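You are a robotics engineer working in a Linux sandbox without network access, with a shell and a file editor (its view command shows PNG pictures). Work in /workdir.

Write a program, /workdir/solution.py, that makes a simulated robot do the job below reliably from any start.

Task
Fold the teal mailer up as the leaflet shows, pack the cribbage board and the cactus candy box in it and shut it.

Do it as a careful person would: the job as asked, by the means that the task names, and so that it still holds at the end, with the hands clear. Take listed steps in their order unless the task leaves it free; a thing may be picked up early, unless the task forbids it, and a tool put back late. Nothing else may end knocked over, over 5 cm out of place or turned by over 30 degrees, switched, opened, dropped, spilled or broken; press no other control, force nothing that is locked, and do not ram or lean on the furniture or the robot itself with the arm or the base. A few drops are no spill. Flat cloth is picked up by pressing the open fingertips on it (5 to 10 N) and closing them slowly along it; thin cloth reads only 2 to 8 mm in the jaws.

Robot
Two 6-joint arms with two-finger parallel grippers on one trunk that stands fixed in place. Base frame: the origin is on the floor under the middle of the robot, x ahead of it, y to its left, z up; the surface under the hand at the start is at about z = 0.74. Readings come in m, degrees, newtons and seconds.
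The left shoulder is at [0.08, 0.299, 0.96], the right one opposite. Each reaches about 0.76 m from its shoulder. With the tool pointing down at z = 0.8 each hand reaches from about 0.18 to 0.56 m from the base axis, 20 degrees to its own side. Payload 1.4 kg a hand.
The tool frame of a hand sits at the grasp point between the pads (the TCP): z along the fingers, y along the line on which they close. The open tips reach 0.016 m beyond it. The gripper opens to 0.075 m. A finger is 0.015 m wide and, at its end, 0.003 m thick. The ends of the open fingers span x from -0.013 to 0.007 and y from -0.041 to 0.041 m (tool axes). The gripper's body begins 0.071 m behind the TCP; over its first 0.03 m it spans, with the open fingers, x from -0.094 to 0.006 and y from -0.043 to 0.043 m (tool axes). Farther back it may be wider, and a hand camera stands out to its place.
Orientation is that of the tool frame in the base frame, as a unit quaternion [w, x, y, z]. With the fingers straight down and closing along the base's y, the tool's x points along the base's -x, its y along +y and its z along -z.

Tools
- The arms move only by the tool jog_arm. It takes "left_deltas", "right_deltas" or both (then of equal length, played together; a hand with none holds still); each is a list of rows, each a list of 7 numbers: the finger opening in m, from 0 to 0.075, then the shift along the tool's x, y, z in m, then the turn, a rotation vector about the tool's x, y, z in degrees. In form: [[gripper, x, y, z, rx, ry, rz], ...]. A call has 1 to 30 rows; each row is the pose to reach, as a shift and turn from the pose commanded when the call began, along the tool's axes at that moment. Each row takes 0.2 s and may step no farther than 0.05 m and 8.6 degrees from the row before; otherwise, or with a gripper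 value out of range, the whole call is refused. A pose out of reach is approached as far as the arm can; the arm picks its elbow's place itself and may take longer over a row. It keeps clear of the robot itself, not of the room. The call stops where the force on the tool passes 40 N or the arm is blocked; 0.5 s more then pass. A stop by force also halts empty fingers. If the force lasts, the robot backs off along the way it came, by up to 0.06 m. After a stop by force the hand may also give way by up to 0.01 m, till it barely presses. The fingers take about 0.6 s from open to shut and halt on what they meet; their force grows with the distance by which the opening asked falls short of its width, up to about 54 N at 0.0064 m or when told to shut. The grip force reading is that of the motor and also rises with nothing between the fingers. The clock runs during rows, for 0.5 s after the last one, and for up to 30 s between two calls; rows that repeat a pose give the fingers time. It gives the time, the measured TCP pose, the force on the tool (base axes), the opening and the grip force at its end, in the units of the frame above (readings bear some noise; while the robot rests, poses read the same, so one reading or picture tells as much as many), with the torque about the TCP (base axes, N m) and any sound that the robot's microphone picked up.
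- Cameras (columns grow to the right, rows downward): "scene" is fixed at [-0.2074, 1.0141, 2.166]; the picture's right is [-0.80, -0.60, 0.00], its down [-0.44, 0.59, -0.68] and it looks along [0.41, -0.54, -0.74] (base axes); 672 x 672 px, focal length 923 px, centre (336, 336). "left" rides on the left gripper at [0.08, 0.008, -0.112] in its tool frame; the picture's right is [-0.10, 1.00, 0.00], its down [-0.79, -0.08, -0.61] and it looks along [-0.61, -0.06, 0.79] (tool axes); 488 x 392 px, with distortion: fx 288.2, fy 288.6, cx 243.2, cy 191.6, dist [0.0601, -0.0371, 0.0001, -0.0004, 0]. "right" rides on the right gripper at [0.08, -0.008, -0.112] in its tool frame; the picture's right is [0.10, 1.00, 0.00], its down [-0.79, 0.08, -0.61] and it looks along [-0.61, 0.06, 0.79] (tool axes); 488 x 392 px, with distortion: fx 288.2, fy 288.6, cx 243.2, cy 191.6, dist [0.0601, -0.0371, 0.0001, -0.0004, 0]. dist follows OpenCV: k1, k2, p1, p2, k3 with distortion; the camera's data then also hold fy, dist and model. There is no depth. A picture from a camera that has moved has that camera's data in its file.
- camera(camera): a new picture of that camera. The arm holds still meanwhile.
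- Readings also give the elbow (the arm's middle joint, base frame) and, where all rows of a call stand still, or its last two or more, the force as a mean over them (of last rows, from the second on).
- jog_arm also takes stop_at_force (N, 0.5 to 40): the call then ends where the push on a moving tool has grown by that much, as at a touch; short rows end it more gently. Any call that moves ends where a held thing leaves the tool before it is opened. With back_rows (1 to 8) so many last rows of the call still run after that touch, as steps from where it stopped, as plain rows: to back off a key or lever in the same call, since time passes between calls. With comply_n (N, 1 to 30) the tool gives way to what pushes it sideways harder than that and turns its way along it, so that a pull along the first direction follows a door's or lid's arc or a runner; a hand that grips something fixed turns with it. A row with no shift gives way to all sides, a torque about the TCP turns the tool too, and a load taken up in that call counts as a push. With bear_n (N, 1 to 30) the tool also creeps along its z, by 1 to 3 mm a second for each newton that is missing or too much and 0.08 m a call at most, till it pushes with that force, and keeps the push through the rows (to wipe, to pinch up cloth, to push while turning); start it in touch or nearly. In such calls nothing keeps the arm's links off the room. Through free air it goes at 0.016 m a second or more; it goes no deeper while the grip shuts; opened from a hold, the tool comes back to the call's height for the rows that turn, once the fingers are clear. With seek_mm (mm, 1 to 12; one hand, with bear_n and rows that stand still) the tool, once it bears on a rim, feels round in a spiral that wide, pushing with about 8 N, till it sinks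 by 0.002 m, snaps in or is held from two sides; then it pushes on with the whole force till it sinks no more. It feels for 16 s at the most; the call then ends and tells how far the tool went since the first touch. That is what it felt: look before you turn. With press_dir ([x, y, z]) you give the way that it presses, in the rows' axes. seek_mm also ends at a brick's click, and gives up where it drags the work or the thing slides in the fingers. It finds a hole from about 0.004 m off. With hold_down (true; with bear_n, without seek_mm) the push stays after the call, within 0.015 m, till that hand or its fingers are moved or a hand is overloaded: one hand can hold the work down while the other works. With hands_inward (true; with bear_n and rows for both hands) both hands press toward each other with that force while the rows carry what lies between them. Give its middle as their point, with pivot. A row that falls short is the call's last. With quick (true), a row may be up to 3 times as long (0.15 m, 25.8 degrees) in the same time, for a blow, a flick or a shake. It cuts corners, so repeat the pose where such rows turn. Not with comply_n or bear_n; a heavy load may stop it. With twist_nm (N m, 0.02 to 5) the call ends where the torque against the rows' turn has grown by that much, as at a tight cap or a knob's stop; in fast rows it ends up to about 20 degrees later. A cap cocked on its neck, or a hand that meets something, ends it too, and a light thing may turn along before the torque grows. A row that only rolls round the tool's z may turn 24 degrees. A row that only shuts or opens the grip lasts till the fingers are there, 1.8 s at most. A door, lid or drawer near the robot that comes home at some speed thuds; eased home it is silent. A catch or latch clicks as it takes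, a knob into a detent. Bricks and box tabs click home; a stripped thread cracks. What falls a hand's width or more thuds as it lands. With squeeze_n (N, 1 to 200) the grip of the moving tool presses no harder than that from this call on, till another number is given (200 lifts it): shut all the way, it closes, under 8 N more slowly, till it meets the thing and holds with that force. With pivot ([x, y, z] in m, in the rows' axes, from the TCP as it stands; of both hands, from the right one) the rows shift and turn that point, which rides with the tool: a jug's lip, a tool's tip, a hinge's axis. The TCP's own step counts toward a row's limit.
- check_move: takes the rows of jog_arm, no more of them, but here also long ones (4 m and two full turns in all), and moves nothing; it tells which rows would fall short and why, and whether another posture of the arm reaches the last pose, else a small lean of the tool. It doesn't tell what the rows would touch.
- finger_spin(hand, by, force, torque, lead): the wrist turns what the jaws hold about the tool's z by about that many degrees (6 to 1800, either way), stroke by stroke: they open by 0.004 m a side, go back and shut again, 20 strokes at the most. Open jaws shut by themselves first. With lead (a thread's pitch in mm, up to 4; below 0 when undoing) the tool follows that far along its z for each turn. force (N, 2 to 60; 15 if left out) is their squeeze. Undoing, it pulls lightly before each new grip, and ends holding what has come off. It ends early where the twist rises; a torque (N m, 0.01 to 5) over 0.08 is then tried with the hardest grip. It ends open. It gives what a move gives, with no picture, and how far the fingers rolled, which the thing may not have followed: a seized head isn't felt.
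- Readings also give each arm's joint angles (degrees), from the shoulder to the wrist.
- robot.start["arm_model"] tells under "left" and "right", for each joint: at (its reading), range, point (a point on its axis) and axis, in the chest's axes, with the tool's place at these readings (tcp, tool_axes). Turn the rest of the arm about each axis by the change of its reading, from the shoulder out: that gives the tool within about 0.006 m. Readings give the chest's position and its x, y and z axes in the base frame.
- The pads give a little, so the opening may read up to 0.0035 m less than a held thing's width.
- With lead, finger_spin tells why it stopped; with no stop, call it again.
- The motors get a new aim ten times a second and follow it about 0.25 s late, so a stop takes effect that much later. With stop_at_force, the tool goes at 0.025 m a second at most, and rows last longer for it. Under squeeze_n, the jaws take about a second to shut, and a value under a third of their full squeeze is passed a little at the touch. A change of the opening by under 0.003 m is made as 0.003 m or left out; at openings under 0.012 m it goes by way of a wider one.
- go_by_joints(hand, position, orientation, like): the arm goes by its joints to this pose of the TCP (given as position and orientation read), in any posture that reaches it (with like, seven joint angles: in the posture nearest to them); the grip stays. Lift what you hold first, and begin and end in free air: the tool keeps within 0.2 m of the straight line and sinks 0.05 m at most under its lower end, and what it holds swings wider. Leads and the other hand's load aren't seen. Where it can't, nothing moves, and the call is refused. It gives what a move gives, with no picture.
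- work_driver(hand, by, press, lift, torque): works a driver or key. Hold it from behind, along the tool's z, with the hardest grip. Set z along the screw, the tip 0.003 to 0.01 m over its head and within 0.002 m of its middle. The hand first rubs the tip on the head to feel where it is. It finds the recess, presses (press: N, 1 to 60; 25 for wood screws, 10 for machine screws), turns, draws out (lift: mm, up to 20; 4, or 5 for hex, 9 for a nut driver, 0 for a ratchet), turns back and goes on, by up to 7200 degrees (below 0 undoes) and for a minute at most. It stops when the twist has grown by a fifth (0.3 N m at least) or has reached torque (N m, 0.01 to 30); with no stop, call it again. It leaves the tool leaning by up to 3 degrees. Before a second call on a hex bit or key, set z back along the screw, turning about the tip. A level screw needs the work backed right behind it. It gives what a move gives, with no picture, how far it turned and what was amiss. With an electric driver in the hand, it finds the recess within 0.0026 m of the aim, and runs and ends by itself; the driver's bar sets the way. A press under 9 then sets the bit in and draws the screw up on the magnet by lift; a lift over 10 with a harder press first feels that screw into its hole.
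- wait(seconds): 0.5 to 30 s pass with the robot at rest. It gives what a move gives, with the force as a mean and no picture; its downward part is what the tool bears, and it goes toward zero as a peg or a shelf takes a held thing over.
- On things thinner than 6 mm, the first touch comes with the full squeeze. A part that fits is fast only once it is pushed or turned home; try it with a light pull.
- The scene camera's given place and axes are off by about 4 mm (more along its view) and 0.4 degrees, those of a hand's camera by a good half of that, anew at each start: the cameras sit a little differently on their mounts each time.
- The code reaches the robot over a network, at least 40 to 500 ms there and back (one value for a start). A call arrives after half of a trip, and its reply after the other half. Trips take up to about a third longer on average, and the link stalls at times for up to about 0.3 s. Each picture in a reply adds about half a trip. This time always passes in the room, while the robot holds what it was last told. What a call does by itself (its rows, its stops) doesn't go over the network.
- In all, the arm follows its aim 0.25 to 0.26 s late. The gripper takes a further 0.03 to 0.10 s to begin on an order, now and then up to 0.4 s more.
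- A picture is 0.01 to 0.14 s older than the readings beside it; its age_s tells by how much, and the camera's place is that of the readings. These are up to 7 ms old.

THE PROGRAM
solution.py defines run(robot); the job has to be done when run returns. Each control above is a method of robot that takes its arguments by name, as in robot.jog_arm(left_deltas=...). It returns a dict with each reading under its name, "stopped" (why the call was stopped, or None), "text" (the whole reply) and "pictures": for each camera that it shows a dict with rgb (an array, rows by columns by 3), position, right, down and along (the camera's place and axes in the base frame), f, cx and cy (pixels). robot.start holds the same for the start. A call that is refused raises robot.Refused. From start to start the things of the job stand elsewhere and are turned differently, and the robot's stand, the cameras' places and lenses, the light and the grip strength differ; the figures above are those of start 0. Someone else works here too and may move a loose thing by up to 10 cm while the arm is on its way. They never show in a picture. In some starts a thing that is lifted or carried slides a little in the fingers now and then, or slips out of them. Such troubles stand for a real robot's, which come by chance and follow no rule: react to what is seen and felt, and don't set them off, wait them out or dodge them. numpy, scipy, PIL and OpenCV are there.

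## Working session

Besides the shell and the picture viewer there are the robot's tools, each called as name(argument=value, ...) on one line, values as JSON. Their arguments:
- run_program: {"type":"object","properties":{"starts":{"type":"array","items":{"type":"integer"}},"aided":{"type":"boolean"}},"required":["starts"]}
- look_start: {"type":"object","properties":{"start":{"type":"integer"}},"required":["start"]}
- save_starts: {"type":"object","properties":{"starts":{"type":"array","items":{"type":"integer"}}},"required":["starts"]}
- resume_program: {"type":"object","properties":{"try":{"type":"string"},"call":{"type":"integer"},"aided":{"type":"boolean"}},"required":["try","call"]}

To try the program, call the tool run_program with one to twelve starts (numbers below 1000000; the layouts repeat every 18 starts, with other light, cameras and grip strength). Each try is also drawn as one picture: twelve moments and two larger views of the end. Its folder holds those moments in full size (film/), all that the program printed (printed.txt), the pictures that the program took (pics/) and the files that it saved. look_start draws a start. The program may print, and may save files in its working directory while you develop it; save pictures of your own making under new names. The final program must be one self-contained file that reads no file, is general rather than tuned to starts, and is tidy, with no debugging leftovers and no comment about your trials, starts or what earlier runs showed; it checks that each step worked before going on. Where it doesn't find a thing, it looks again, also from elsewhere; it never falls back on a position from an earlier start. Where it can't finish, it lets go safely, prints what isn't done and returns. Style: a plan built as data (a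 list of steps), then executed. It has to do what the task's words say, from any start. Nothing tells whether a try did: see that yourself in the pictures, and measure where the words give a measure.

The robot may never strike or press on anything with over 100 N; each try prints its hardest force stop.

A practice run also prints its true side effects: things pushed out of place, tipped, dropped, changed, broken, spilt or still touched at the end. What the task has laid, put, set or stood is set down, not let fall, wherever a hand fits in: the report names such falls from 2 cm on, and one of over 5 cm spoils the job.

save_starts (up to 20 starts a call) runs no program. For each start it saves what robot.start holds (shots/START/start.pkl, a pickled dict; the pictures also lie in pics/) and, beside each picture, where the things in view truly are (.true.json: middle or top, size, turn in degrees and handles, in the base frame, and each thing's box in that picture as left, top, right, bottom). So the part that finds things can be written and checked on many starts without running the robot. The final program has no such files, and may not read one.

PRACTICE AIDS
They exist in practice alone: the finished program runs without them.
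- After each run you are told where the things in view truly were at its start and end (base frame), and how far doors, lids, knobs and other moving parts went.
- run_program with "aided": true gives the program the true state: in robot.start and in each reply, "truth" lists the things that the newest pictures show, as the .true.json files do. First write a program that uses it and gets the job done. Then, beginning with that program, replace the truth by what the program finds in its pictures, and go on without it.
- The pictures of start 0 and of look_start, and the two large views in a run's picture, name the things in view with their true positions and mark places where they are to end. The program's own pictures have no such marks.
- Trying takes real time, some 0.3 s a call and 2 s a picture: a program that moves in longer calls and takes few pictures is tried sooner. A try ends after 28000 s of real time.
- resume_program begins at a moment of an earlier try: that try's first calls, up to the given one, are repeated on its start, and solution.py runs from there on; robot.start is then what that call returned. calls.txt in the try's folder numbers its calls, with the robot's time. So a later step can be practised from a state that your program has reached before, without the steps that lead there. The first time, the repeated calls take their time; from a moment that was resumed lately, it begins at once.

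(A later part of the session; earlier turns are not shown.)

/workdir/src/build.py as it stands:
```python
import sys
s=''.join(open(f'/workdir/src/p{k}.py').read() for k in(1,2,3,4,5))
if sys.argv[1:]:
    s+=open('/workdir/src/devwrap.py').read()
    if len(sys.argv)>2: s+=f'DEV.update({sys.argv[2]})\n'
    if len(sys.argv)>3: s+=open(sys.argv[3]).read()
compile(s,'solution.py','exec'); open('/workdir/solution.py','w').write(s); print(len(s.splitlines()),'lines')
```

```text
truly, at the start (base frame, m): teal mailer middle [0.292, 0.074, 0.741], turned -88.0 degrees; cribbage board middle [0.526, 0.346, 0.748], turned -117.0 degrees; teal mailer inside top [0.296, 0.074, 0.743], turned -88.0 degrees; cactus candy box middle [0.349, -0.303, 0.749], turned 143.0 degrees; teal mailer right wall top middle [0.298, -0.081, 0.741], turned to -0.0 degrees (shut 90.0, open 0.0); teal mailer right inner wall middle [0.3, -0.115, 0.741], turned to -0.0 degrees (shut 90.0, open 0.0); teal mailer right outer wall middle [0.297, -0.046, 0.741], turned to -0.0 degrees (shut 90.0, open 0.0); teal mailer right back ear middle [0.378, -0.03, 0.741], turned to 0.0 degrees (shut 90.0, open 0.0); teal mailer right front ear middle [0.215, -0.037, 0.741], turned to -0.0 degrees (shut 90.0, open 0.0); teal mailer right lid wing middle [0.461, -0.02, 0.741], turned to 0.0 degrees (shut 90.0, open 0.0); teal mailer back wall middle [0.376, 0.077, 0.741], turned to -0.0 degrees (shut 90.0, open 0.0); teal mailer front wall middle [0.21, 0.071, 0.741], turned to 0.0 degrees (shut 90.0, open 0.0); teal mailer lid middle [0.457, 0.08, 0.741], turned to -0.0 degrees (shut 90.0, open 0.0); teal mailer tuck flap middle [0.534, 0.083, 0.741], turned to -0.0 degrees (shut 90.0, open 0.0); teal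 mailer left back ear middle [0.37, 0.184, 0.741], turned to 0.0 degrees (shut 90.0, open 0.0); teal mailer left outer wall middle [0.288, 0.194, 0.741], turned to -0.0 degrees (shut 90.0, open 0.0)
truly, at the end (base frame, m): teal mailer left wall top middle [0.366, 0.131, 0.804], turned to 93.1 degrees (shut 90.0, open 0.0); teal mailer left outer wall middle [0.366, 0.134, 0.773], turned to 89.6 degrees (shut 90.0, open 0.0); teal mailer left lid wing middle [0.367, 0.123, 0.779], turned to 90.2 degrees (shut 90.0, open 0.0); teal mailer left inner wall middle [0.366, 0.127, 0.773], turned to 86.2 degrees (shut 90.0, open 0.0); teal mailer lid middle [0.364, 0.046, 0.802], turned to 91.4 degrees (shut 90.0, open 0.0); teal mailer right wall top middle [0.362, -0.039, 0.805], turned to 90.0 degrees (shut 90.0, open 0.0); mailer leaflet middle [0.58, -0.371, 0.873], turned -95.0 degrees; teal mailer front wall middle [0.312, 0.047, 0.773], turned to 89.2 degrees (shut 90.0, open 0.0); teal mailer tuck flap middle [0.315, 0.047, 0.772], turned to 88.2 degrees (shut 90.0, open 0.0); teal mailer right outer wall middle [0.362, -0.043, 0.773], turned to 89.6 degrees (shut 90.0, open 0.0); teal mailer right inner wall middle [0.362, -0.036, 0.774], turned to 89.3 degrees (shut 90.0, open 0.0); teal mailer right lid wing middle [0.363, -0.031, 0.779], turned to 90.9 degrees (shut 90.0, open 0.0); teal mailer back wall middle [0.414, 0.045, 0.773], turned to 91.2 degrees (shut 90.0, open 0.0)
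truly, parts that move: teal mailer right wall top turns from 90 (shut) to 0 (open) degrees: -0 at the start, -0.1 to 91.7 on the way, 90 at the end; teal mailer right inner wall turns from 90 (shut) to 0 (open) degrees: -0 at the start, -0 to 110.6 on the way, 89.3 at the end; teal mailer right outer wall turns from 90 (shut) to 0 (open) degrees: -0 at the start, -0.3 to 90.4 on the way, 89.6 at the end; teal mailer right back ear turns from 90 (shut) to 0 (open) degrees: 0 at the start, -6.5 to 150 on the way, 89.4 at the end; teal mailer right front ear turns from 90 (shut) to 0 (open) degrees: -0 at the start, -6.7 to 151.8 on the way, 89.4 at the end; teal mailer right lid wing turns from 90 (shut) to 0 (open) degrees: 0 at the start, 0 to 153.4 on the way, 90.9 at the end; teal mailer back wall turns from 90 (shut) to 0 (open) degrees: -0 at the start, -0.1 to 139 on the way, 91.2 at the end; teal mailer front wall turns from 90 (shut) to 0 (open) degrees: 0 at the start, 0 to 139.5 on the way, 89.2 at the end
DONE
box[366 47 -91] err[2 1 -0] fr=89 ba=93 li=91 fl=86 lfe=90 lbe=90 lo=90 lt=87(93) li=91(86) lw=91 rfe=90 rbe=90 ro=90 rt=86(90) ri=91 rw=88(91)

start 63: the program ran to its end; ended at 1259 s after 874 calls; force stops 0; side effects: none; picture: runs/125_start63/film.png
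truly, at the start (base frame, m): teal mailer middle [0.457, -0.052, 0.742], turned -71.0 degrees; cribbage board middle [0.681, 0.124, 0.748], turned -23.0 degrees; teal mailer inside top [0.46, -0.051, 0.743], turned -71.0 degrees; cactus candy box middle [0.466, -0.387, 0.749], turned 4.0 degrees; teal mailer left inner wall middle [0.394, 0.126, 0.742], turned to 0.0 degrees (shut 90.0, open 0.0); mailer leaflet middle [0.668, -0.452, 0.873], turned -90.0 degrees
truly, at the end (base frame, m): teal mailer left wall top middle [0.353, 0.146, 0.804], turned to 94.3 degrees (shut 90.0, open 0.0); teal mailer left outer wall middle [0.353, 0.149, 0.773], turned to 89.6 degrees (shut 90.0, open 0.0); teal mailer left lid wing middle [0.354, 0.138, 0.779], turned to 89.6 degrees (shut 90.0, open 0.0); teal mailer left inner wall middle [0.353, 0.142, 0.773], turned to 85.0 degrees (shut 90.0, open 0.0); teal mailer lid middle [0.352, 0.061, 0.802], turned to 91.4 degrees (shut 90.0, open 0.0); teal mailer front wall middle [0.3, 0.062, 0.773], turned to 89.2 degrees (shut 90.0, open 0.0); teal mailer tuck flap middle [0.303, 0.062, 0.772], turned to 88.2 degrees (shut 90.0, open 0.0); teal mailer right wall top middle [0.35, -0.025, 0.804], turned to 93.5 degrees (shut 90.0, open 0.0); teal mailer right outer wall middle [0.35, -0.028, 0.773], turned to 89.6 degrees (shut 90.0, open 0.0); teal mailer back wall middle [0.402, 0.06, 0.773], turned to 91.2 degrees (shut 90.0, open 0.0); teal mailer right inner wall middle [0.35, -0.021, 0.773], turned to 85.8 degrees (shut 90.0, open 0.0); teal mailer right lid wing middle [0.352, -0.016, 0.779], turned to 91.1 degrees (shut 90.0, open 0.0); mailer leaflet middle [0.668, -0.452, 0.873], turned -90.0 degrees
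truly, parts that move: teal mailer left inner wall turns from 90 (shut) to 0 (open) degrees: 0 at the start, -0.1 to 108.1 on the way, 85 at the end; teal mailer left outer wall turns from 90 (shut) to 0 (open) degrees: -0 at the start, -0 to 90.4 on the way, 89.6 at the end; teal mailer left front ear turns from 90 (shut) to 0 (open) degrees: -0 at the start, -5.7 to 153.4 on the way, 89.4 at the end; teal mailer left back ear turns from 90 (shut) to 0 (open) degrees: 0 at the start, -7.6 to 145.9 on the way, 89.5 at the end; teal mailer left lid wing turns from 90 (shut) to 0 (open) degrees: -0 at the start, -0 to 151.3 on the way, 89.6 at the end; teal mailer front wall turns from 90 (shut) to 0 (open) degrees: 0 at the start, 0 to 138.8 on the way, 89.2 at the end; teal mailer right front ear turns from 90 (shut) to 0 (open) degrees: -0 at the start, -5.7 to 156.4 on the way, 89.4 at the end; teal mailer right inner wall turns from 90 (shut) to 0 (open) degrees: -0 at the start, -0.1 to 108.9 on the way, 85.8 at the end
DONE
box[359 53 -91] err[8 -8 0] fr=89 ba=93 li=90 fl=88 lfe=90 lbe=90 lo=89 lt=87(94) li=91(85) lw=89 rfe=90 rbe=90 ro=90 rt=86(94) ri=91(86) rw=91

start 64: the program ran to its end; ended at 1200 s after 978 calls; force stops 0; side effects: none; picture: runs/125_start64/film.png
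truly, at the start (base frame, m): teal mailer middle [0.47, 0.033, 0.741], turned 47.0 degrees; cribbage board middle [0.316, 0.357, 0.748], turned -155.0 degrees; teal mailer inside top [0.467, 0.036, 0.743], turned 47.0 degrees; cactus candy box middle [0.323, -0.207, 0.749], turned 82.0 degrees; teal mailer left inner wall middle [0.342, -0.105, 0.741], turned to -0.0 degrees (shut 90.0, open 0.0); teal mailer left wall top middle [0.365, -0.081, 0.741], turned to -0.0 degrees (shut 90.0, open 0.0); teal mailer left outer wall middle [0.388, -0.055, 0.741], turned to -0.0 degrees (shut 90.0, open 0.0); teal mailer left back ear middle [0.337, 0.01, 0.741], turned to 0.0 degrees (shut 90.0, open 0.0); teal mailer left front ear middle [0.457, -0.101, 0.741], turned to -0.0 degrees (shut 90.0, open 0.0); teal mailer tuck flap middle [0.292, 0.197, 0.741], turned to -0.0 degrees (shut 90.0, open 0.0); teal mailer lid middle [0.349, 0.145, 0.741], turned to -0.0 degrees (shut 90.0, open 0.0); teal mailer left lid wing middle [0.281, 0.071, 0.741], turned to 0.0 degrees (shut 90.0, open 0.0); teal mailer right lid wing middle [0.417, 0.218, 0.741], turned to 0.0 degrees (shut 90.0, open 0.0); teal mailer back wall middle [0.408, 0.09, 0.741], turned to -0.0 degrees (shut 90.0, open 0.0); teal mailer front wall middle [0.53, -0.023, 0.741], turned to 0.0 degrees (shut 90.0, open 0.0); teal mailer right back ear middle [0.483, 0.168, 0.741], turned to 0.0 degrees (shut 90.0, open 0.0)
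truly, at the end (base frame, m): teal mailer left wall top middle [0.373, 0.132, 0.804], turned to 92.9 degrees (shut 90.0, open 0.0); teal mailer left outer wall middle [0.373, 0.135, 0.773], turned to 89.6 degrees (shut 90.0, open 0.0); teal mailer left inner wall middle [0.373, 0.128, 0.774], turned to 86.4 degrees (shut 90.0, open 0.0); teal mailer left lid wing middle [0.374, 0.123, 0.779], turned to 91.7 degrees (shut 90.0, open 0.0); teal mailer lid middle [0.372, 0.046, 0.802], turned to 91.4 degrees (shut 90.0, open 0.0); teal mailer front wall middle [0.319, 0.047, 0.773], turned to 89.2 degrees (shut 90.0, open 0.0); teal mailer tuck flap middle [0.322, 0.047, 0.772], turned to 88.2 degrees (shut 90.0, open 0.0); teal mailer right wall top middle [0.37, -0.039, 0.805], turned to 89.6 degrees (shut 90.0, open 0.0); mailer leaflet middle [0.59, -0.374, 0.873], turned -79.0 degrees; teal mailer right outer wall middle [0.37, -0.042, 0.773], turned to 89.6 degrees (shut 90.0, open 0.0); teal mailer right inner wall middle [0.37, -0.035, 0.774], turned to 89.8 degrees (shut 90.0, open 0.0); teal mailer right lid wing middle [0.371, -0.03, 0.779], turned to 90.6 degrees (shut 90.0, open 0.0); teal mailer back wall middle [0.422, 0.045, 0.773], turned to 91.2 degrees (shut 90.0, open 0.0)
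truly, parts that move: teal mailer left inner wall turns from 90 (shut) to 0 (open) degrees: -0 at the start, -0.1 to 109.9 on the way, 86.4 at the end; teal mailer left wall top turns from 90 (shut) to 0 (open) degrees: -0 at the start, -0.1 to 99.2 on the way, 92.9 at the end; teal mailer left outer wall turns from 90 (shut) to 0 (open) degrees: -0 at the start, -0 to 90.4 on the way, 89.6 at the end; teal mailer left back ear turns from 90 (shut) to 0 (open) degrees: 0 at the start, -7.7 to 146.4 on the way, 89.5 at the end; teal mailer left front ear turns from 90 (shut) to 0 (open) degrees: -0 at the start, -5 to 149.1 on the way, 89.4 at the end; teal mailer tuck flap turns from 90 (shut) to 0 (open) degrees: -0 at the start, -0 to 121.7 on the way, 88.2 at the end; teal mailer lid turns from 90 (shut) to 0 (open) degrees: -0 at the start, -4 to 91.5 on the way, 91.4 at the end; teal mailer left lid wing turns from 90 (shut) to 0 (open) degrees: 0 at the start, -0.1 to 154.9 on the way, 91.7 at the end
DONE
box[372 51 -91] err[1 5 -0] fr=89 ba=92 li=91 fl=85(88) lfe=90 lbe=90 lo=89 lt=87(93) li=91(86) lw=92 rfe=90 rbe=90 ro=90 rt=86(90) ri=91 rw=90

start 65: the program ran to its end; ended at 1063 s after 980 calls; force stops 0; side effects: none; picture: runs/125_start65/film.png
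truly, at the start (base frame, m): teal mailer middle [0.408, 0.015, 0.741], turned -99.0 degrees; cribbage board middle [0.529, 0.264, 0.748], turned 51.0 degrees; teal mailer inside top [0.412, 0.014, 0.743], turned -99.0 degrees; cactus candy box middle [0.23, -0.163, 0.749], turned 91.0 degrees; teal mailer right front ear middle [0.31, -0.079, 0.741], turned to -0.0 degrees (shut 90.0, open 0.0); teal mailer right wall top middle [0.383, -0.138, 0.741], turned to -0.0 degrees (shut 90.0, open 0.0); teal mailer right outer wall middle [0.389, -0.104, 0.741], turned to -0.0 degrees (shut 90.0, open 0.0); teal mailer right inner wall middle [0.378, -0.172, 0.741], turned to -0.0 degrees (shut 90.0, open 0.0); teal mailer front wall middle [0.326, 0.028, 0.741], turned to 0.0 degrees (shut 90.0, open 0.0); teal mailer right back ear middle [0.471, -0.104, 0.741], turned to 0.0 degrees (shut 90.0, open 0.0); teal mailer back wall middle [0.49, 0.001, 0.741], turned to -0.0 degrees (shut 90.0, open 0.0); teal mailer right lid wing middle [0.554, -0.11, 0.741], turned to 0.0 degrees (shut 90.0, open 0.0); teal mailer left front ear middle [0.344, 0.134, 0.741], turned to -0.0 degrees (shut 90.0, open 0.0); teal mailer left outer wall middle [0.427, 0.133, 0.741], turned to -0.0 degrees (shut 90.0, open 0.0); teal mailer lid middle [0.57, -0.011, 0.741], turned to -0.0 degrees (shut 90.0, open 0.0); teal mailer left back ear middle [0.505, 0.108, 0.741], turned to 0.0 degrees (shut 90.0, open 0.0)
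truly, at the end (base frame, m): teal mailer left wall top middle [0.359, 0.146, 0.804], turned to 91.0 degrees (shut 90.0, open 0.0); teal mailer left outer wall middle [0.359, 0.149, 0.773], turned to 89.6 degrees (shut 90.0, open 0.0); teal mailer left inner wall middle [0.359, 0.142, 0.774], turned to 88.4 degrees (shut 90.0, open 0.0); teal mailer left lid wing middle [0.36, 0.137, 0.779], turned to 90.6 degrees (shut 90.0, open 0.0); teal mailer lid middle [0.357, 0.061, 0.802], turned to 91.4 degrees (shut 90.0, open 0.0); teal mailer front wall middle [0.305, 0.062, 0.773], turned to 89.2 degrees (shut 90.0, open 0.0); teal mailer tuck flap middle [0.308, 0.062, 0.772], turned to 88.1 degrees (shut 90.0, open 0.0); teal mailer right wall top middle [0.355, -0.024, 0.805], turned to 89.8 degrees (shut 90.0, open 0.0); teal mailer right outer wall middle [0.355, -0.028, 0.773], turned to 89.6 degrees (shut 90.0, open 0.0); teal mailer back wall middle [0.408, 0.059, 0.773], turned to 91.2 degrees (shut 90.0, open 0.0); teal mailer right inner wall middle [0.355, -0.021, 0.774], turned to 89.6 degrees (shut 90.0, open 0.0); teal mailer right lid wing middle [0.356, -0.016, 0.779], turned to 89.7 degrees (shut 90.0, open 0.0); mailer leaflet middle [0.589, -0.425, 0.873], turned -90.0 degrees
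truly, parts that move: teal mailer right front ear turns from 90 (shut) to 0 (open) degrees: -0 at the start, -4.9 to 156.8 on the way, 89.4 at the end; teal mailer right wall top turns from 90 (shut) to 0 (open) degrees: -0 at the start, -0 to 91.1 on the way, 89.8 at the end; teal mailer right outer wall turns from 90 (shut) to 0 (open) degrees: -0 at the start, -0.7 to 90.4 on the way, 89.6 at the end; teal mailer right inner wall turns from 90 (shut) to 0 (open) degrees: -0 at the start, -0.2 to 109.7 on the way, 89.6 at the end; teal mailer front wall turns from 90 (shut) to 0 (open) degrees: 0 at the start, 0 to 138.3 on the way, 89.2 at the end; teal mailer right back ear turns from 90 (shut) to 0 (open) degrees: 0 at the start, -4.7 to 146.3 on the way, 89.5 at the end; teal mailer back wall turns from 90 (shut) to 0 (open) degrees: -0 at the start, -0.1 to 137.9 on the way, 91.2 at the end; teal mailer right lid wing turns from 90 (shut) to 0 (open) degrees: 0 at the start, -0.2 to 151.4 on the way, 89.7 at the end
DONE
box[360 54 -92] err[3 -7 -1] fr=88 ba=94 li=90 fl=87 lfe=90 lbe=90 lo=89 lt=87(91) li=91(88) lw=90 rfe=90 rbe=90 ro=89 rt=86(90) ri=91 rw=88
```

```bash
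cd /workdir; ./sm 125
```

```text
125_start54 t=1304 real=1173 cpu=125 fmai0 pcba17 +33 sbip55 lfw76 +109 +131 +153 +175 rfw197 mfwsu219 rbw244 mbwsu285 fRbe310 fRfe347 rRsw373 b429 pRt454 <click463> fLbe479 fLfe528 rLsw554 b587 <click601> pLt610 pcb647 +680 fLw711 fRw746 btf795 sl835 E877
125_start55 t=1121 real=1096 cpu=130 fmai0 pcba17 sbip39 +62 lfw81 sbip116 lfw137 +172 +194 +218 +240 rfw262 mfwsu284 rbw309 mbwsu350 fRbe375 fRfe412 rRsw438 pRt517 <click526> fLbe542 fLfe591 rLsw617 b650 <click664> pLt673 pcb710 +741 [!757 the candy box is not in the hand] pcba772 pcb794 fLw825 fRw860 btf909 sl949 E991
125_start56 t=961 real=1023 cpu=118 fmai0 pcba17 sbip39 +62 lfw81 +116 +138 +162 rfw184 mfwsu206 rbw231 mbwsu272 fRbe297 fRfe334 rRsw360 b416 pRt439 <click448> fLbe464 fLfe513 rLsw539 <click578> pLt589 pcb626 +657 fLw688 fRw723 btf772 sl812 E852
125_start57 t=1186 real=1162 cpu=150 fmai0 pcba17 +39 sbip61 b86 +86 +105 lfw124 +159 +181 +208 +230 sbip257 lfw278 +310 +332 rfw354 mfwsu376 rbw401 mbwsu442 fRbe467 fRfe504 rRsw530 b586 pRt607 <click616> fLbe632 fLfe681 rLsw707 pLt763 <click786> pcb802 +833 fLw864 fRw899 btf948 sl988 E1028
125_start58 t=1072 real=1066 cpu=131 fmai0 pcba17 sbip39 +62 lfw81 +116 +140 +162 rfw184 mfwsu206 rbw231 mbwsu272 fRbe297 fRfe334 rRsw360 b416 <click430> pRt437 fLbe460 fLfe509 rLsw535 b568 <click580> pLt589 pcb626 +657 fLw688 fRw723 btf772 sl812 E854
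125_start59 t=1477 real=1273 cpu=128 fmai0 pcba17 +39 sbip61 b84 +84 +105 +124 lfw143 +178 +205 +227 +249 rfw271 mfwsu293 rbw318 mbwsu359 fRbe384 fRfe421 rRsw447 b503 pRt526 <click535> fLbe551 fLfe600 rLsw626 b659 <click671> pLt684 pcb721 +752 b768 fLw785 fRw820 btf869 sl909 E951
125_start60 t=1076 real=1120 cpu=136 fmai0 pcba17 [!30 a move was stopped: stopped in row 8 (left hand): the held thing left ] [r!39 the cribbage board is not in the hand] +54 sbip76 lfw99 +134 +156 +180 +202 rfw224 mfwsu246 rbw271 mbwsu312 fRbe337 fRfe374 rRsw400 pRt475 <click484> fLbe500 fLfe549 rLsw575 b608 <click624> pLt633 pcb670 [!683 a move was stopped: stopped in row 16 (left hand): the held thing left] [r!692 the cribbage board is not in the hand] pcba703 pcb725 [!738 a move was stopped: stopped in row 4 (left hand): the held thing left ] [r!747 the cribbage board is not in the hand] +762 +795 fLw826 fRw861 btf910 sl950 E992
125_start61 t=989 real=1068 cpu=130 fmai0 pcba17 +39 [!55 the candy box is not in the hand] +74 sbip96 lfw119 +154 +176 [!184 a move was stopped: stopped in row 1 (left hand): the force on the too] +199 +227 rfw249 mfwsu271 rbw296 mbwsu337 fRbe362 fRfe399 rRsw425 pRt504 <click513> fLbe529 fLfe578 rLsw604 b637 <click655> pLt664 pcb701 +732 fLw763 fRw798 btf847 sl887 E929
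125_start62 t=988 real=1065 cpu=132 fmai0 pcba17 +39 sbip61 lfw84 +119 +143 +167 rfw189 mfwsu211 rbw236 mbwsu277 fRbe302 fRfe339 rRsw365 pRt444 <click453> fLbe469 b502 fLfe520 rLsw546 b579 pLt618 <click639> pcb657 +688 b704 fLw721 fRw756 btf805 sl845 E885
125_start63 t=1259 real=1130 cpu=119 fmai0 pcba17 sbip39 lfw62 +97 +121 +147 rfw169 mfwsu191 rbw216 mbwsu257 fRbe282 fRfe319 rRsw345 <click411> pRt420 fLbe443 fLfe492 rLsw518 <click563> pLt578 pcb615 [!631 the cribbage board is not in the hand] +646 +677 fLw708 fRw743 btf792 sl832 E874
125_start64 t=1200 real=1193 cpu=148 fmai0 pcba17 [!33 the cribbage board is not in the hand] +48 sbip70 b95 +95 b114 +114 +133 lfw152 +187 +209 +231 +253 rfw275 mfwsu297 rbw322 mbwsu363 fRbe388 fRfe425 rRsw451 pRt528 <click537> fLbe553 fLfe602 rLsw628 pLt680 <click703> pcb719 +753 fLw784 [!799 the arm would meet the robot's body] +814 fRw849 btf898 sl938 E978
125_start65 t=1063 real=1065 cpu=132 fmai0 pcba17 +39 [!43 the arm would meet the robot's body] +62 [!66 the arm would meet the robot's body] +81 sbip103 +126 lfw145 sbip180 lfw201 +236 +258 +280 rfw302 mfwsu324 rbw349 mbwsu390 fRbe417 fRfe454 rRsw480 b536 pRt561 <click570> fLbe586 fLfe635 rLsw661 <click702> pLt717 pcb754 +785 fLw816 fRw851 btf900 sl940 E980
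```

```bash
cd /workdir && python3 src/build.py && wc -l solution.py && python3 -c "import ast;ast.parse(open('solution.py').read())" && grep -n -i -E "open\(|pickle|truth|imwrite|\.save|debug|start [0-9]|run [0-9]" solution.py | head -20; sed -n 1,80p solution.py
```

```text
2296 lines
2296 solution.py
"""Folds a teal mailer, packs a cribbage board and a candy box in it and shuts it.

The job is the list PLAN at the end of the file. Each step has an action and a test of its result; a step is repeated
until the test holds. The cameras keep one estimate of the mailer's place, its crease angles and the arms' errors.

Lengths are in mm, angles in degrees (joints and the estimate: radians), forces in N. The mailer's frame has its
origin under the middle of the base, x to the right and y toward the lid; a crease is at 0 when flat and at 90 when
shut. A hand's frame is the tool frame moved to the fingertips.
"""
import re
from collections import namedtuple
from functools import lru_cache
from itertools import takewhile

import cv2
import numpy as np
from scipy.ndimage import map_coordinates
from scipy.optimize import minimize
from scipy.spatial.distance import cdist
from scipy.spatial.transform import Rotation


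class Trouble(Exception):
    """Something did not go as planned; the step has to begin again."""


# ------------------------------------------------------------------------------------------------------------- geometry

rad = np.radians
norm = np.linalg.norm
X, Y, Z = np.eye(3)
ROOM = np.eye(4)
TABLE = 740.0


def rot(vector):
    return cv2.Rodrigues(np.asarray(vector, float))[0]


def rotvec(matrix):
    return cv2.Rodrigues(matrix[:3, :3])[0].ravel()


def turn(axis, degrees):
    return rot(rad(degrees) * axis)


def frame(rotation=ROOM[:3, :3], point=(0, 0, 0)):
    result = ROOM.copy()
    result[:3, :3], result[:3, 3] = rotation, point
    return result


def shift(point):
    return frame(point=point)


def twist(values):
    return frame(rot(values[3:]), values[:3])


def inv(pose):
    return frame(pose[:3, :3].T, -pose[:3, :3].T @ pose[:3, 3])


def apply(pose, points):
    return np.asarray(points, float) @ pose[:3, :3].T + pose[:3, 3]


def unit(vectors):
    return vectors / (norm(vectors, axis=-1, keepdims=True) + 1e-12)


def blend(a, b, t):
    return frame(rot(t * rotvec(b @ inv(a))) @ a[:3, :3], (1 - t) * a[:3, 3] + t * b[:3, 3])


def apart(a, b):
    """Distance and angle between two poses."""
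    return np.array([norm(a[:3, 3] - b[:3, 3]), np.degrees(norm(rotvec(b @ inv(a))))])
```

run_program(starts=[100,101,102,103,104,105,106,107,108,109,110,111])

```text
start 100: the program ran to its end; ended at 1138 s after 1025 calls; force stops 0; side effects: none; picture: runs/126_start100/film.png
truly, at the start (base frame, m): teal mailer middle [0.47, 0.033, 0.741], turned 47.0 degrees; cribbage board middle [0.316, 0.357, 0.748], turned -155.0 degrees; teal mailer inside top [0.467, 0.036, 0.743], turned 47.0 degrees; cactus candy box middle [0.323, -0.207, 0.749], turned 82.0 degrees; teal mailer left inner wall middle [0.342, -0.105, 0.741], turned to -0.0 degrees (shut 90.0, open 0.0); teal mailer left wall top middle [0.365, -0.081, 0.741], turned to -0.0 degrees (shut 90.0, open 0.0); teal mailer left outer wall middle [0.388, -0.055, 0.741], turned to -0.0 degrees (shut 90.0, open 0.0); teal mailer left back ear middle [0.337, 0.01, 0.741], turned to 0.0 degrees (shut 90.0, open 0.0); teal mailer left front ear middle [0.457, -0.101, 0.741], turned to -0.0 degrees (shut 90.0, open 0.0); teal mailer left lid wing middle [0.281, 0.071, 0.741], turned to 0.0 degrees (shut 90.0, open 0.0); teal mailer back wall middle [0.408, 0.09, 0.741], turned to -0.0 degrees (shut 90.0, open 0.0); teal mailer front wall middle [0.53, -0.023, 0.741], turned to 0.0 degrees (shut 90.0, open 0.0); teal mailer lid middle [0.349, 0.145, 0.741], turned to -0.0 degrees (shut 90.0, open 0.0); mailer leaflet middle [0.579, -0.329, 0.873], turned -84.0 degrees; teal mailer tuck flap middle [0.292, 0.197, 0.741], turned to -0.0 degrees (shut 90.0, open 0.0); teal mailer right back ear middle [0.483, 0.168, 0.741], turned to 0.0 degrees (shut 90.0, open 0.0)
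truly, at the end (base frame, m): teal mailer middle [0.307, 0.129, 0.741], turned -137.0 degrees; cribbage board middle [0.303, 0.118, 0.751], turned 45.0 degrees; teal mailer inside top [0.31, 0.126, 0.743], turned -137.0 degrees; cactus candy box middle [0.308, 0.123, 0.769], turned 45.0 degrees; teal mailer left wall top middle [0.369, 0.187, 0.804], turned to 94.0 degrees (shut 90.0, open 0.0); teal mailer left lid wing middle [0.413, 0.162, 0.854], turned to -0.0 degrees (shut 90.0, open 0.0); teal mailer tuck flap middle [0.338, 0.096, 0.932], turned to 0.1 degrees (shut 90.0, open 0.0); teal mailer front wall middle [0.272, 0.167, 0.773], turned to 90.1 degrees (shut 90.0, open 0.0); teal mailer left outer wall middle [0.372, 0.189, 0.773], turned to 89.6 degrees (shut 90.0, open 0.0); teal mailer left inner wall middle [0.367, 0.184, 0.773], turned to 85.4 degrees (shut 90.0, open 0.0); teal mailer lid middle [0.34, 0.094, 0.854], turned to 1.0 degrees (shut 90.0, open 0.0); teal mailer right wall top middle [0.244, 0.071, 0.805], turned to 89.8 degrees (shut 90.0, open 0.0); teal mailer back wall middle [0.341, 0.092, 0.773], turned to 91.1 degrees (shut 90.0, open 0.0); teal mailer right inner wall middle [0.247, 0.074, 0.774], turned to 89.5 degrees (shut 90.0, open 0.0); teal mailer right lid wing middle [0.266, 0.026, 0.854], turned to 1.3 degrees (shut 90.0, open 0.0); teal mailer right outer wall middle [0.242, 0.069, 0.773], turned to 89.6 degrees (shut 90.0, open 0.0)
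truly, parts that move: teal mailer left inner wall turns from 90 (shut) to 0 (open) degrees: -0 at the start, -0 to 112.7 on the way, 85.4 at the end; teal mailer left wall top turns from 90 (shut) to 0 (open) degrees: -0 at the start, -0.1 to 99.4 on the way, 94 at the end; teal mailer left outer wall turns from 90 (shut) to 0 (open) degrees: -0 at the start, -0 to 90.4 on the way, 89.6 at the end; teal mailer left back ear turns from 90 (shut) to 0 (open) degrees: 0 at the start, -7.7 to 144.8 on the way, 89.4 at the end; teal mailer left front ear turns from 90 (shut) to 0 (open) degrees: -0 at the start, -5.7 to 151.6 on the way, 89.5 at the end; teal mailer left lid wing turns from 90 (shut) to 0 (open) degrees: 0 at the start, -0.1 to 1.4 on the way, -0 at the end; teal mailer back wall turns from 90 (shut) to 0 (open) degrees: -0 at the start, -0.1 to 137.5 on the way, 91.1 at the end; teal mailer front wall turns from 90 (shut) to 0 (open) degrees: 0 at the start, 0 to 138.9 on the way, 90.1 at the end
find the mailer and the items
put the cribbage board aside
put the candy box aside
  the candy box is not in the hand
put the candy box aside
  a move was stopped: stopped in row 8 (right hand): the held thing left the tool; the commanded pose is now the measured one
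  the candy box is not in the hand
put the candy box aside
slide the blank into place
slide the blank into place
slide the blank into place
lift the front wall
lift the front wall
lift the front wall
lift the front wall
lift the front wall
raise the front wall
make the front wall stay up
raise the back wall
make the back wall stay up
fold the right back ear in
fold the right front ear in
roll the right side wall over
press the right tab home
fold the left back ear in
fold the left front ear in
roll the left side wall over
press the left tab home
pack the cribbage board
pack the candy box
  a move was stopped: stopped in row 6 (right hand): the held thing left the tool; the commanded pose is now the measured one
  the candy box is not in the hand
put the candy box aside
pack the candy box
fold the lid's left wing in
  the arm would meet the robot's body
fold the lid's left wing in
  the arm would meet the robot's body
fold the lid's left wing in
  the arm would meet the robot's body
fold the lid's left wing in
  the arm would meet the robot's body
fold the lid's left wing in
  the mailer is not where it was
not done: fold the lid's left wing in; fold the lid's right wing in; bend the tuck flap; shut the lid

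start 101: the program ran to its end; ended at 1327 s after 1058 calls; force stops 1, the hardest at 40 N; side effects: none; picture: runs/126_start101/film.png
truly, at the start (base frame, m): teal mailer middle [0.408, 0.015, 0.741], turned -99.0 degrees; cribbage board middle [0.529, 0.264, 0.748], turned 51.0 degrees; teal mailer inside top [0.412, 0.014, 0.743], turned -99.0 degrees; cactus candy box middle [0.23, -0.163, 0.749], turned 91.0 degrees; teal mailer right front ear middle [0.31, -0.079, 0.741], turned to -0.0 degrees (shut 90.0, open 0.0); teal mailer front wall middle [0.326, 0.028, 0.741], turned to 0.0 degrees (shut 90.0, open 0.0); teal mailer right outer wall middle [0.389, -0.104, 0.741], turned to -0.0 degrees (shut 90.0, open 0.0); teal mailer right wall top middle [0.383, -0.138, 0.741], turned to -0.0 degrees (shut 90.0, open 0.0); teal mailer right inner wall middle [0.378, -0.172, 0.741], turned to -0.0 degrees (shut 90.0, open 0.0); teal mailer right back ear middle [0.471, -0.104, 0.741], turned to 0.0 degrees (shut 90.0, open 0.0); teal mailer left front ear middle [0.344, 0.134, 0.741], turned to -0.0 degrees (shut 90.0, open 0.0); teal mailer back wall middle [0.49, 0.001, 0.741], turned to -0.0 degrees (shut 90.0, open 0.0); teal mailer left outer wall middle [0.427, 0.133, 0.741], turned to -0.0 degrees (shut 90.0, open 0.0); teal mailer right lid wing middle [0.554, -0.11, 0.741], turned to 0.0 degrees (shut 90.0, open 0.0); teal mailer left wall top middle [0.432, 0.168, 0.741], turned to -0.0 degrees (shut 90.0, open 0.0); teal mailer left back ear middle [0.505, 0.108, 0.741], turned to 0.0 degrees (shut 90.0, open 0.0)
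truly, at the end (base frame, m): teal mailer left wall top middle [0.357, 0.126, 0.804], turned to 93.9 degrees (shut 90.0, open 0.0); teal mailer left outer wall middle [0.357, 0.129, 0.773], turned to 89.6 degrees (shut 90.0, open 0.0); teal mailer left inner wall middle [0.357, 0.122, 0.773], turned to 85.4 degrees (shut 90.0, open 0.0); teal mailer left lid wing middle [0.359, 0.117, 0.779], turned to 90.6 degrees (shut 90.0, open 0.0); teal mailer right wall top middle [0.357, -0.044, 0.804], turned to 90.5 degrees (shut 90.0, open 0.0); teal mailer lid middle [0.357, 0.041, 0.802], turned to 91.4 degrees (shut 90.0, open 0.0); teal mailer front wall middle [0.305, 0.041, 0.773], turned to 89.2 degrees (shut 90.0, open 0.0); teal mailer tuck flap middle [0.308, 0.041, 0.772], turned to 88.2 degrees (shut 90.0, open 0.0); teal mailer right outer wall middle [0.357, -0.048, 0.773], turned to 89.6 degrees (shut 90.0, open 0.0); teal mailer right inner wall middle [0.357, -0.041, 0.774], turned to 88.8 degrees (shut 90.0, open 0.0); teal mailer right lid wing middle [0.358, -0.036, 0.779], turned to 91.0 degrees (shut 90.0, open 0.0); mailer leaflet middle [0.589, -0.425, 0.873], turned -90.0 degrees; teal mailer back wall middle [0.408, 0.041, 0.773], turned to 91.2 degrees (shut 90.0, open 0.0)
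truly, parts that move: teal mailer right front ear turns from 90 (shut) to 0 (open) degrees: -0 at the start, -6.7 to 158.5 on the way, 89.4 at the end; teal mailer front wall turns from 90 (shut) to 0 (open) degrees: 0 at the start, 0 to 139.4 on the way, 89.2 at the end; teal mailer right outer wall turns from 90 (shut) to 0 (open) degrees: -0 at the start, -0.1 to 90.4 on the way, 89.6 at the end; teal mailer right wall top turns from 90 (shut) to 0 (open) degrees: -0 at the start, -0.1 to 91.9 on the way, 90.5 at the end; teal mailer right inner wall turns from 90 (shut) to 0 (open) degrees: -0 at the start, -0.2 to 109.6 on the way, 88.8 at the end; teal mailer right back ear turns from 90 (shut) to 0 (open) degrees: 0 at the start, -6.1 to 144 on the way, 89.4 at the end; teal mailer left front ear turns from 90 (shut) to 0 (open) degrees: -0 at the start, -6.7 to 156.3 on the way, 89.4 at the end; teal mailer back wall turns from 90 (shut) to 0 (open) degrees: -0 at the start, -0.1 to 138.8 on the way, 91.2 at the end
find the mailer and the items
put the cribbage board aside
put the candy box aside
  the arm would meet the robot's body
put the candy box aside
  the arm would meet the robot's body
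put the candy box aside
  the arm would meet the robot's body
put the candy box aside
  a move was stopped: stopped in row 9 (right hand): the held thing left the tool; the commanded pose is now the measured one
  the candy box is not in the hand
put the candy box aside
slide the blank into place
slide the blank into place
lift the front wall
lift the front wall
  a move was stopped: stopped in row 3 (left hand): the force on the tool passed its limit at 40 N (the readings are from after the stop); the commanded pose is now the measured one
lift the front wall
lift the front wall
lift the front wall
raise the front wall
make the front wall stay up
raise the back wall
make the back wall stay up
fold the right back ear in
fold the right front ear in
roll the right side wall over
press the right tab home
fold the left back ear in
fold the left front ear in
roll the left side wall over
press the left tab home
pack the cribbage board
pack the candy box
  the candy box is not in the hand
pack the candy box
fold the lid's left wing in
fold the lid's right wing in
bend the tuck flap
shut the lid
the mailer is packed and shut

start 102: the program ran to its end; ended at 1096 s after 853 calls; force stops 0; side effects: none; picture: runs/126_start102/film.png
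truly, at the start (base frame, m): teal mailer middle [0.39, 0.114, 0.741], turned -82.0 degrees; cribbage board middle [0.516, 0.422, 0.748], turned -146.0 degrees; teal mailer inside top [0.394, 0.114, 0.743], turned -82.0 degrees; cactus candy box middle [0.325, -0.238, 0.749], turned 148.0 degrees; teal mailer right front ear middle [0.324, -0.003, 0.741], turned to -0.0 degrees (shut 90.0, open 0.0); teal mailer right wall top middle [0.411, -0.04, 0.741], turned to -0.0 degrees (shut 90.0, open 0.0); teal mailer right outer wall middle [0.406, -0.005, 0.741], turned to -0.0 degrees (shut 90.0, open 0.0); teal mailer right inner wall middle [0.415, -0.073, 0.741], turned to -0.0 degrees (shut 90.0, open 0.0); teal mailer front wall middle [0.308, 0.103, 0.741], turned to 0.0 degrees (shut 90.0, open 0.0); teal mailer right back ear middle [0.485, 0.018, 0.741], turned to 0.0 degrees (shut 90.0, open 0.0); teal mailer left front ear middle [0.295, 0.21, 0.741], turned to -0.0 degrees (shut 90.0, open 0.0); teal mailer back wall middle [0.473, 0.125, 0.741], turned to -0.0 degrees (shut 90.0, open 0.0); teal mailer left outer wall middle [0.375, 0.233, 0.741], turned to -0.0 degrees (shut 90.0, open 0.0); teal mailer left inner wall middle [0.366, 0.301, 0.741], turned to -0.0 degrees (shut 90.0, open 0.0); teal mailer right lid wing middle [0.566, 0.036, 0.741], turned to 0.0 degrees (shut 90.0, open 0.0); teal mailer left wall top middle [0.37, 0.267, 0.741], turned to -0.0 degrees (shut 90.0, open 0.0)
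truly, at the end (base frame, m): teal mailer left wall top middle [0.371, 0.126, 0.804], turned to 91.1 degrees (shut 90.0, open 0.0); teal mailer left outer wall middle [0.371, 0.13, 0.773], turned to 89.6 degrees (shut 90.0, open 0.0); teal mailer left lid wing middle [0.372, 0.119, 0.779], turned to 89.0 degrees (shut 90.0, open 0.0); teal mailer left inner wall middle [0.371, 0.123, 0.774], turned to 88.2 degrees (shut 90.0, open 0.0); teal mailer lid middle [0.369, 0.041, 0.802], turned to 91.4 degrees (shut 90.0, open 0.0); teal mailer front wall middle [0.317, 0.043, 0.773], turned to 89.2 degrees (shut 90.0, open 0.0); teal mailer tuck flap middle [0.32, 0.043, 0.772], turned to 88.2 degrees (shut 90.0, open 0.0); teal mailer right wall top middle [0.366, -0.044, 0.804], turned to 93.4 degrees (shut 90.0, open 0.0); teal mailer right outer wall middle [0.366, -0.047, 0.773], turned to 89.6 degrees (shut 90.0, open 0.0); teal mailer right inner wall middle [0.366, -0.04, 0.773], turned to 86.0 degrees (shut 90.0, open 0.0); teal mailer right lid wing middle [0.367, -0.036, 0.779], turned to 90.2 degrees (shut 90.0, open 0.0); mailer leaflet middle [0.619, -0.321, 0.873], turned -91.0 degrees; teal mailer back wall middle [0.419, 0.04, 0.773], turned to 91.2 degrees (shut 90.0, open 0.0)
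truly, parts that move: teal mailer right front ear turns from 90 (shut) to 0 (open) degrees: -0 at the start, -6.1 to 147.9 on the way, 89.4 at the end; teal mailer right wall top turns from 90 (shut) to 0 (open) degrees: -0 at the start, -0.1 to 94.9 on the way, 93.4 at the end; teal mailer right outer wall turns from 90 (shut) to 0 (open) degrees: -0 at the start, -0 to 90.4 on the way, 89.6 at the end; teal mailer right inner wall turns from 90 (shut) to 0 (open) degrees: -0 at the start, -0.1 to 109.9 on the way, 86 at the end; teal mailer front wall turns from 90 (shut) to 0 (open) degrees: 0 at the start, 0 to 139.1 on the way, 89.2 at the end; teal mailer right back ear turns from 90 (shut) to 0 (open) degrees: 0 at the start, -5.4 to 150.9 on the way, 89.5 at the end; teal mailer left front ear turns from 90 (shut) to 0 (open) degrees: -0 at the start, -6.1 to 151.8 on the way, 89.4 at the end; teal mailer back wall turns from 90 (shut) to 0 (open) degrees: -0 at the start, -0 to 138.7 on the way, 91.2 at the end
find the mailer and the items
put the candy box aside
slide the blank into place
lift the front wall
lift the front wall
lift the front wall
lift the front wall
lift the front wall
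raise the front wall
make the front wall stay up
raise the back wall
make the back wall stay up
fold the right back ear in
fold the right front ear in
roll the right side wall over
press the right tab home
fold the left back ear in
fold the left front ear in
roll the left side wall over
press the left tab home
pack the cribbage board
pack the candy box
fold the lid's left wing in
fold the lid's right wing in
bend the tuck flap
shut the lid
the mailer is packed and shut

start 103: the program ran to its end; ended at 300 s after 320 calls; force stops 0; side effects: none; picture: runs/126_start103/film.png
truly, at the start (base frame, m): teal mailer middle [0.426, -0.079, 0.741], turned -61.0 degrees; cribbage board middle [0.692, 0.246, 0.748], turned -132.0 degrees; teal mailer inside top [0.43, -0.077, 0.743], turned -61.0 degrees; cactus candy box middle [0.417, -0.363, 0.749], turned 53.0 degrees; teal mailer right front ear middle [0.407, -0.213, 0.741], turned to -0.0 degrees (shut 90.0, open 0.0); teal mailer left inner wall middle [0.335, 0.086, 0.741], turned to -0.0 degrees (shut 90.0, open 0.0); teal mailer right inner wall middle [0.518, -0.245, 0.741], turned to -0.0 degrees (shut 90.0, open 0.0)
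truly, at the end (base frame, m): teal mailer middle [0.426, -0.079, 0.741], turned -61.0 degrees; cribbage board middle [0.626, 0.324, 0.748], turned -148.0 degrees; teal mailer inside top [0.43, -0.077, 0.743], turned -61.0 degrees; cactus candy box middle [0.417, -0.363, 0.749], turned 53.0 degrees; teal mailer right front ear middle [0.407, -0.213, 0.741], turned to -0.0 degrees (shut 90.0, open 0.0); teal mailer front wall middle [0.354, -0.119, 0.741], turned to 0.0 degrees (shut 90.0, open 0.0); teal mailer left inner wall middle [0.335, 0.086, 0.741], turned to -0.0 degrees (shut 90.0, open 0.0); teal mailer right outer wall middle [0.484, -0.184, 0.741], turned to -0.0 degrees (shut 90.0, open 0.0); teal mailer right wall top middle [0.501, -0.215, 0.741], turned to -0.0 degrees (shut 90.0, open 0.0); teal mailer right inner wall middle [0.518, -0.245, 0.741], turned to -0.0 degrees (shut 90.0, open 0.0); teal mailer left wall top middle [0.351, 0.056, 0.741], turned to -0.0 degrees (shut 90.0, open 0.0); teal mailer left front ear middle [0.303, -0.025, 0.741], turned to -0.0 degrees (shut 90.0, open 0.0); teal mailer left outer wall middle [0.368, 0.026, 0.741], turned to -0.0 degrees (shut 90.0, open 0.0); teal mailer left back ear middle [0.445, 0.054, 0.741], turned to 0.0 degrees (shut 90.0, open 0.0); teal mailer right back ear middle [0.55, -0.134, 0.741], turned to 0.0 degrees (shut 90.0, open 0.0); teal mailer left lid wing middle [0.521, 0.088, 0.741], turned to 0.0 degrees (shut 90.0, open 0.0)
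truly, parts that move: teal mailer right front ear turns from 90 (shut) to 0 (open) degrees: -0 at the start, -0 to -0 on the way, -0 at the end; teal mailer left inner wall turns from 90 (shut) to 0 (open) degrees: -0 at the start, -0 to -0 on the way, -0 at the end; teal mailer right inner wall turns from 90 (shut) to 0 (open) degrees: -0 at the start, -0 to -0 on the way, -0 at the end; teal mailer left wall top turns from 90 (shut) to 0 (open) degrees: -0 at the start, -0 to -0 on the way, -0 at the end; teal mailer left back ear turns from 90 (shut) to 0 (open) degrees: 0 at the start, 0 to 0 on the way, 0 at the end; teal mailer left outer wall turns from 90 (shut) to 0 (open) degrees: -0 at the start, -0 to -0 on the way, -0 at the end; teal mailer left lid wing turns from 90 (shut) to 0 (open) degrees: 0 at the start, 0 to 0 on the way, 0 at the end; teal mailer left front ear turns from 90 (shut) to 0 (open) degrees: -0 at the start, -0 to -0 on the way, -0 at the end
find the mailer and the items
put the cribbage board aside
put the cribbage board aside
  the cribbage board is not where it seemed to be
put the cribbage board aside
  the cribbage board is not where it seemed to be
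put the cribbage board aside
  the cribbage board is not where it seemed to be
put the cribbage board aside
  the cribbage board is not where it seemed to be
put the cribbage board aside
  the cribbage board is not where it seemed to be
put the cribbage board aside
  the cribbage board is not where it seemed to be
put the cribbage board aside
  the cribbage board is not where it seemed to be
not done: put the cribbage board aside; put the candy box aside; slide the blank into place; lift the front wall; raise the front wall; make the front wall stay up; raise the back wall; make the back wall stay up; fold the right back ear in; fold the right front ear in; roll the right side wall over; work the right tab into its slot; press the right tab home; fold the left back ear in; fold the left front ear in; roll the left side wall over; work the left tab into its slot; press the left tab home; pack the cribbage board; pack the candy box; fold the lid's left wing in; fold the lid's right wing in; bend the tuck flap; shut the lid

start 104: the program ran to its end; ended at 918 s after 715 calls; force stops 1, the hardest at 40 N; side effects: none; picture: runs/126_start104/film.png
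truly, at the start (base frame, m): teal mailer middle [0.421, 0.043, 0.741], turned -109.0 degrees; cribbage board middle [0.648, 0.306, 0.748], turned -80.0 degrees; teal mailer inside top [0.425, 0.042, 0.743], turned -109.0 degrees; cactus candy box middle [0.542, -0.252, 0.749], turned -55.0 degrees; teal mailer right inner wall middle [0.358, -0.135, 0.741], turned to -0.0 degrees (shut 90.0, open 0.0); teal mailer right wall top middle [0.37, -0.103, 0.741], turned to -0.0 degrees (shut 90.0, open 0.0); teal mailer left front ear middle [0.38, 0.172, 0.741], turned to -0.0 degrees (shut 90.0, open 0.0); teal mailer left inner wall middle [0.484, 0.221, 0.741], turned to -0.0 degrees (shut 90.0, open 0.0)
truly, at the end (base frame, m): teal mailer middle [0.382, 0.032, 0.776], turned -53.0 degrees; cribbage board middle [0.353, 0.419, 0.748], turned -180.0 degrees; teal mailer inside top [0.385, 0.035, 0.775], turned -53.0 degrees; cactus candy box middle [0.366, -0.397, 0.749], turned 1.0 degrees; teal mailer left inner wall middle [0.269, 0.184, 0.777], turned to -0.0 degrees (shut 90.0, open 0.0); teal mailer left wall top middle [0.289, 0.156, 0.777], turned to -0.0 degrees (shut 90.0, open 0.0); teal mailer left front ear middle [0.3, 0.105, 0.836], turned to -0.1 degrees (shut 90.0, open 0.0); teal mailer left outer wall middle [0.31, 0.128, 0.777], turned to 0.5 degrees (shut 90.0, open 0.0); teal mailer left back ear middle [0.372, 0.159, 0.742], turned to 0.1 degrees (shut 90.0, open 0.0); teal mailer left lid wing middle [0.442, 0.203, 0.742], turned to 1.3 degrees (shut 90.0, open 0.0); teal mailer right front ear middle [0.429, -0.067, 0.836], turned to -1.2 degrees (shut 90.0, open 0.0); teal mailer right inner wall middle [0.497, -0.118, 0.778],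 turned to 1.1 degrees (shut 90.0, open 0.0); teal mailer right wall top middle [0.475, -0.091, 0.777], turned to 1.1 degrees (shut 90.0, open 0.0); teal mailer right outer wall middle [0.454, -0.063, 0.777], turned to 0.6 degrees (shut 90.0, open 0.0); teal mailer front wall middle [0.365, 0.02, 0.836], turned to 82.3 degrees (shut 90.0, open 0.0); teal mailer back wall middle [0.438, 0.074, 0.742], turned to 41.4 degrees (shut 90.0, open 0.0)
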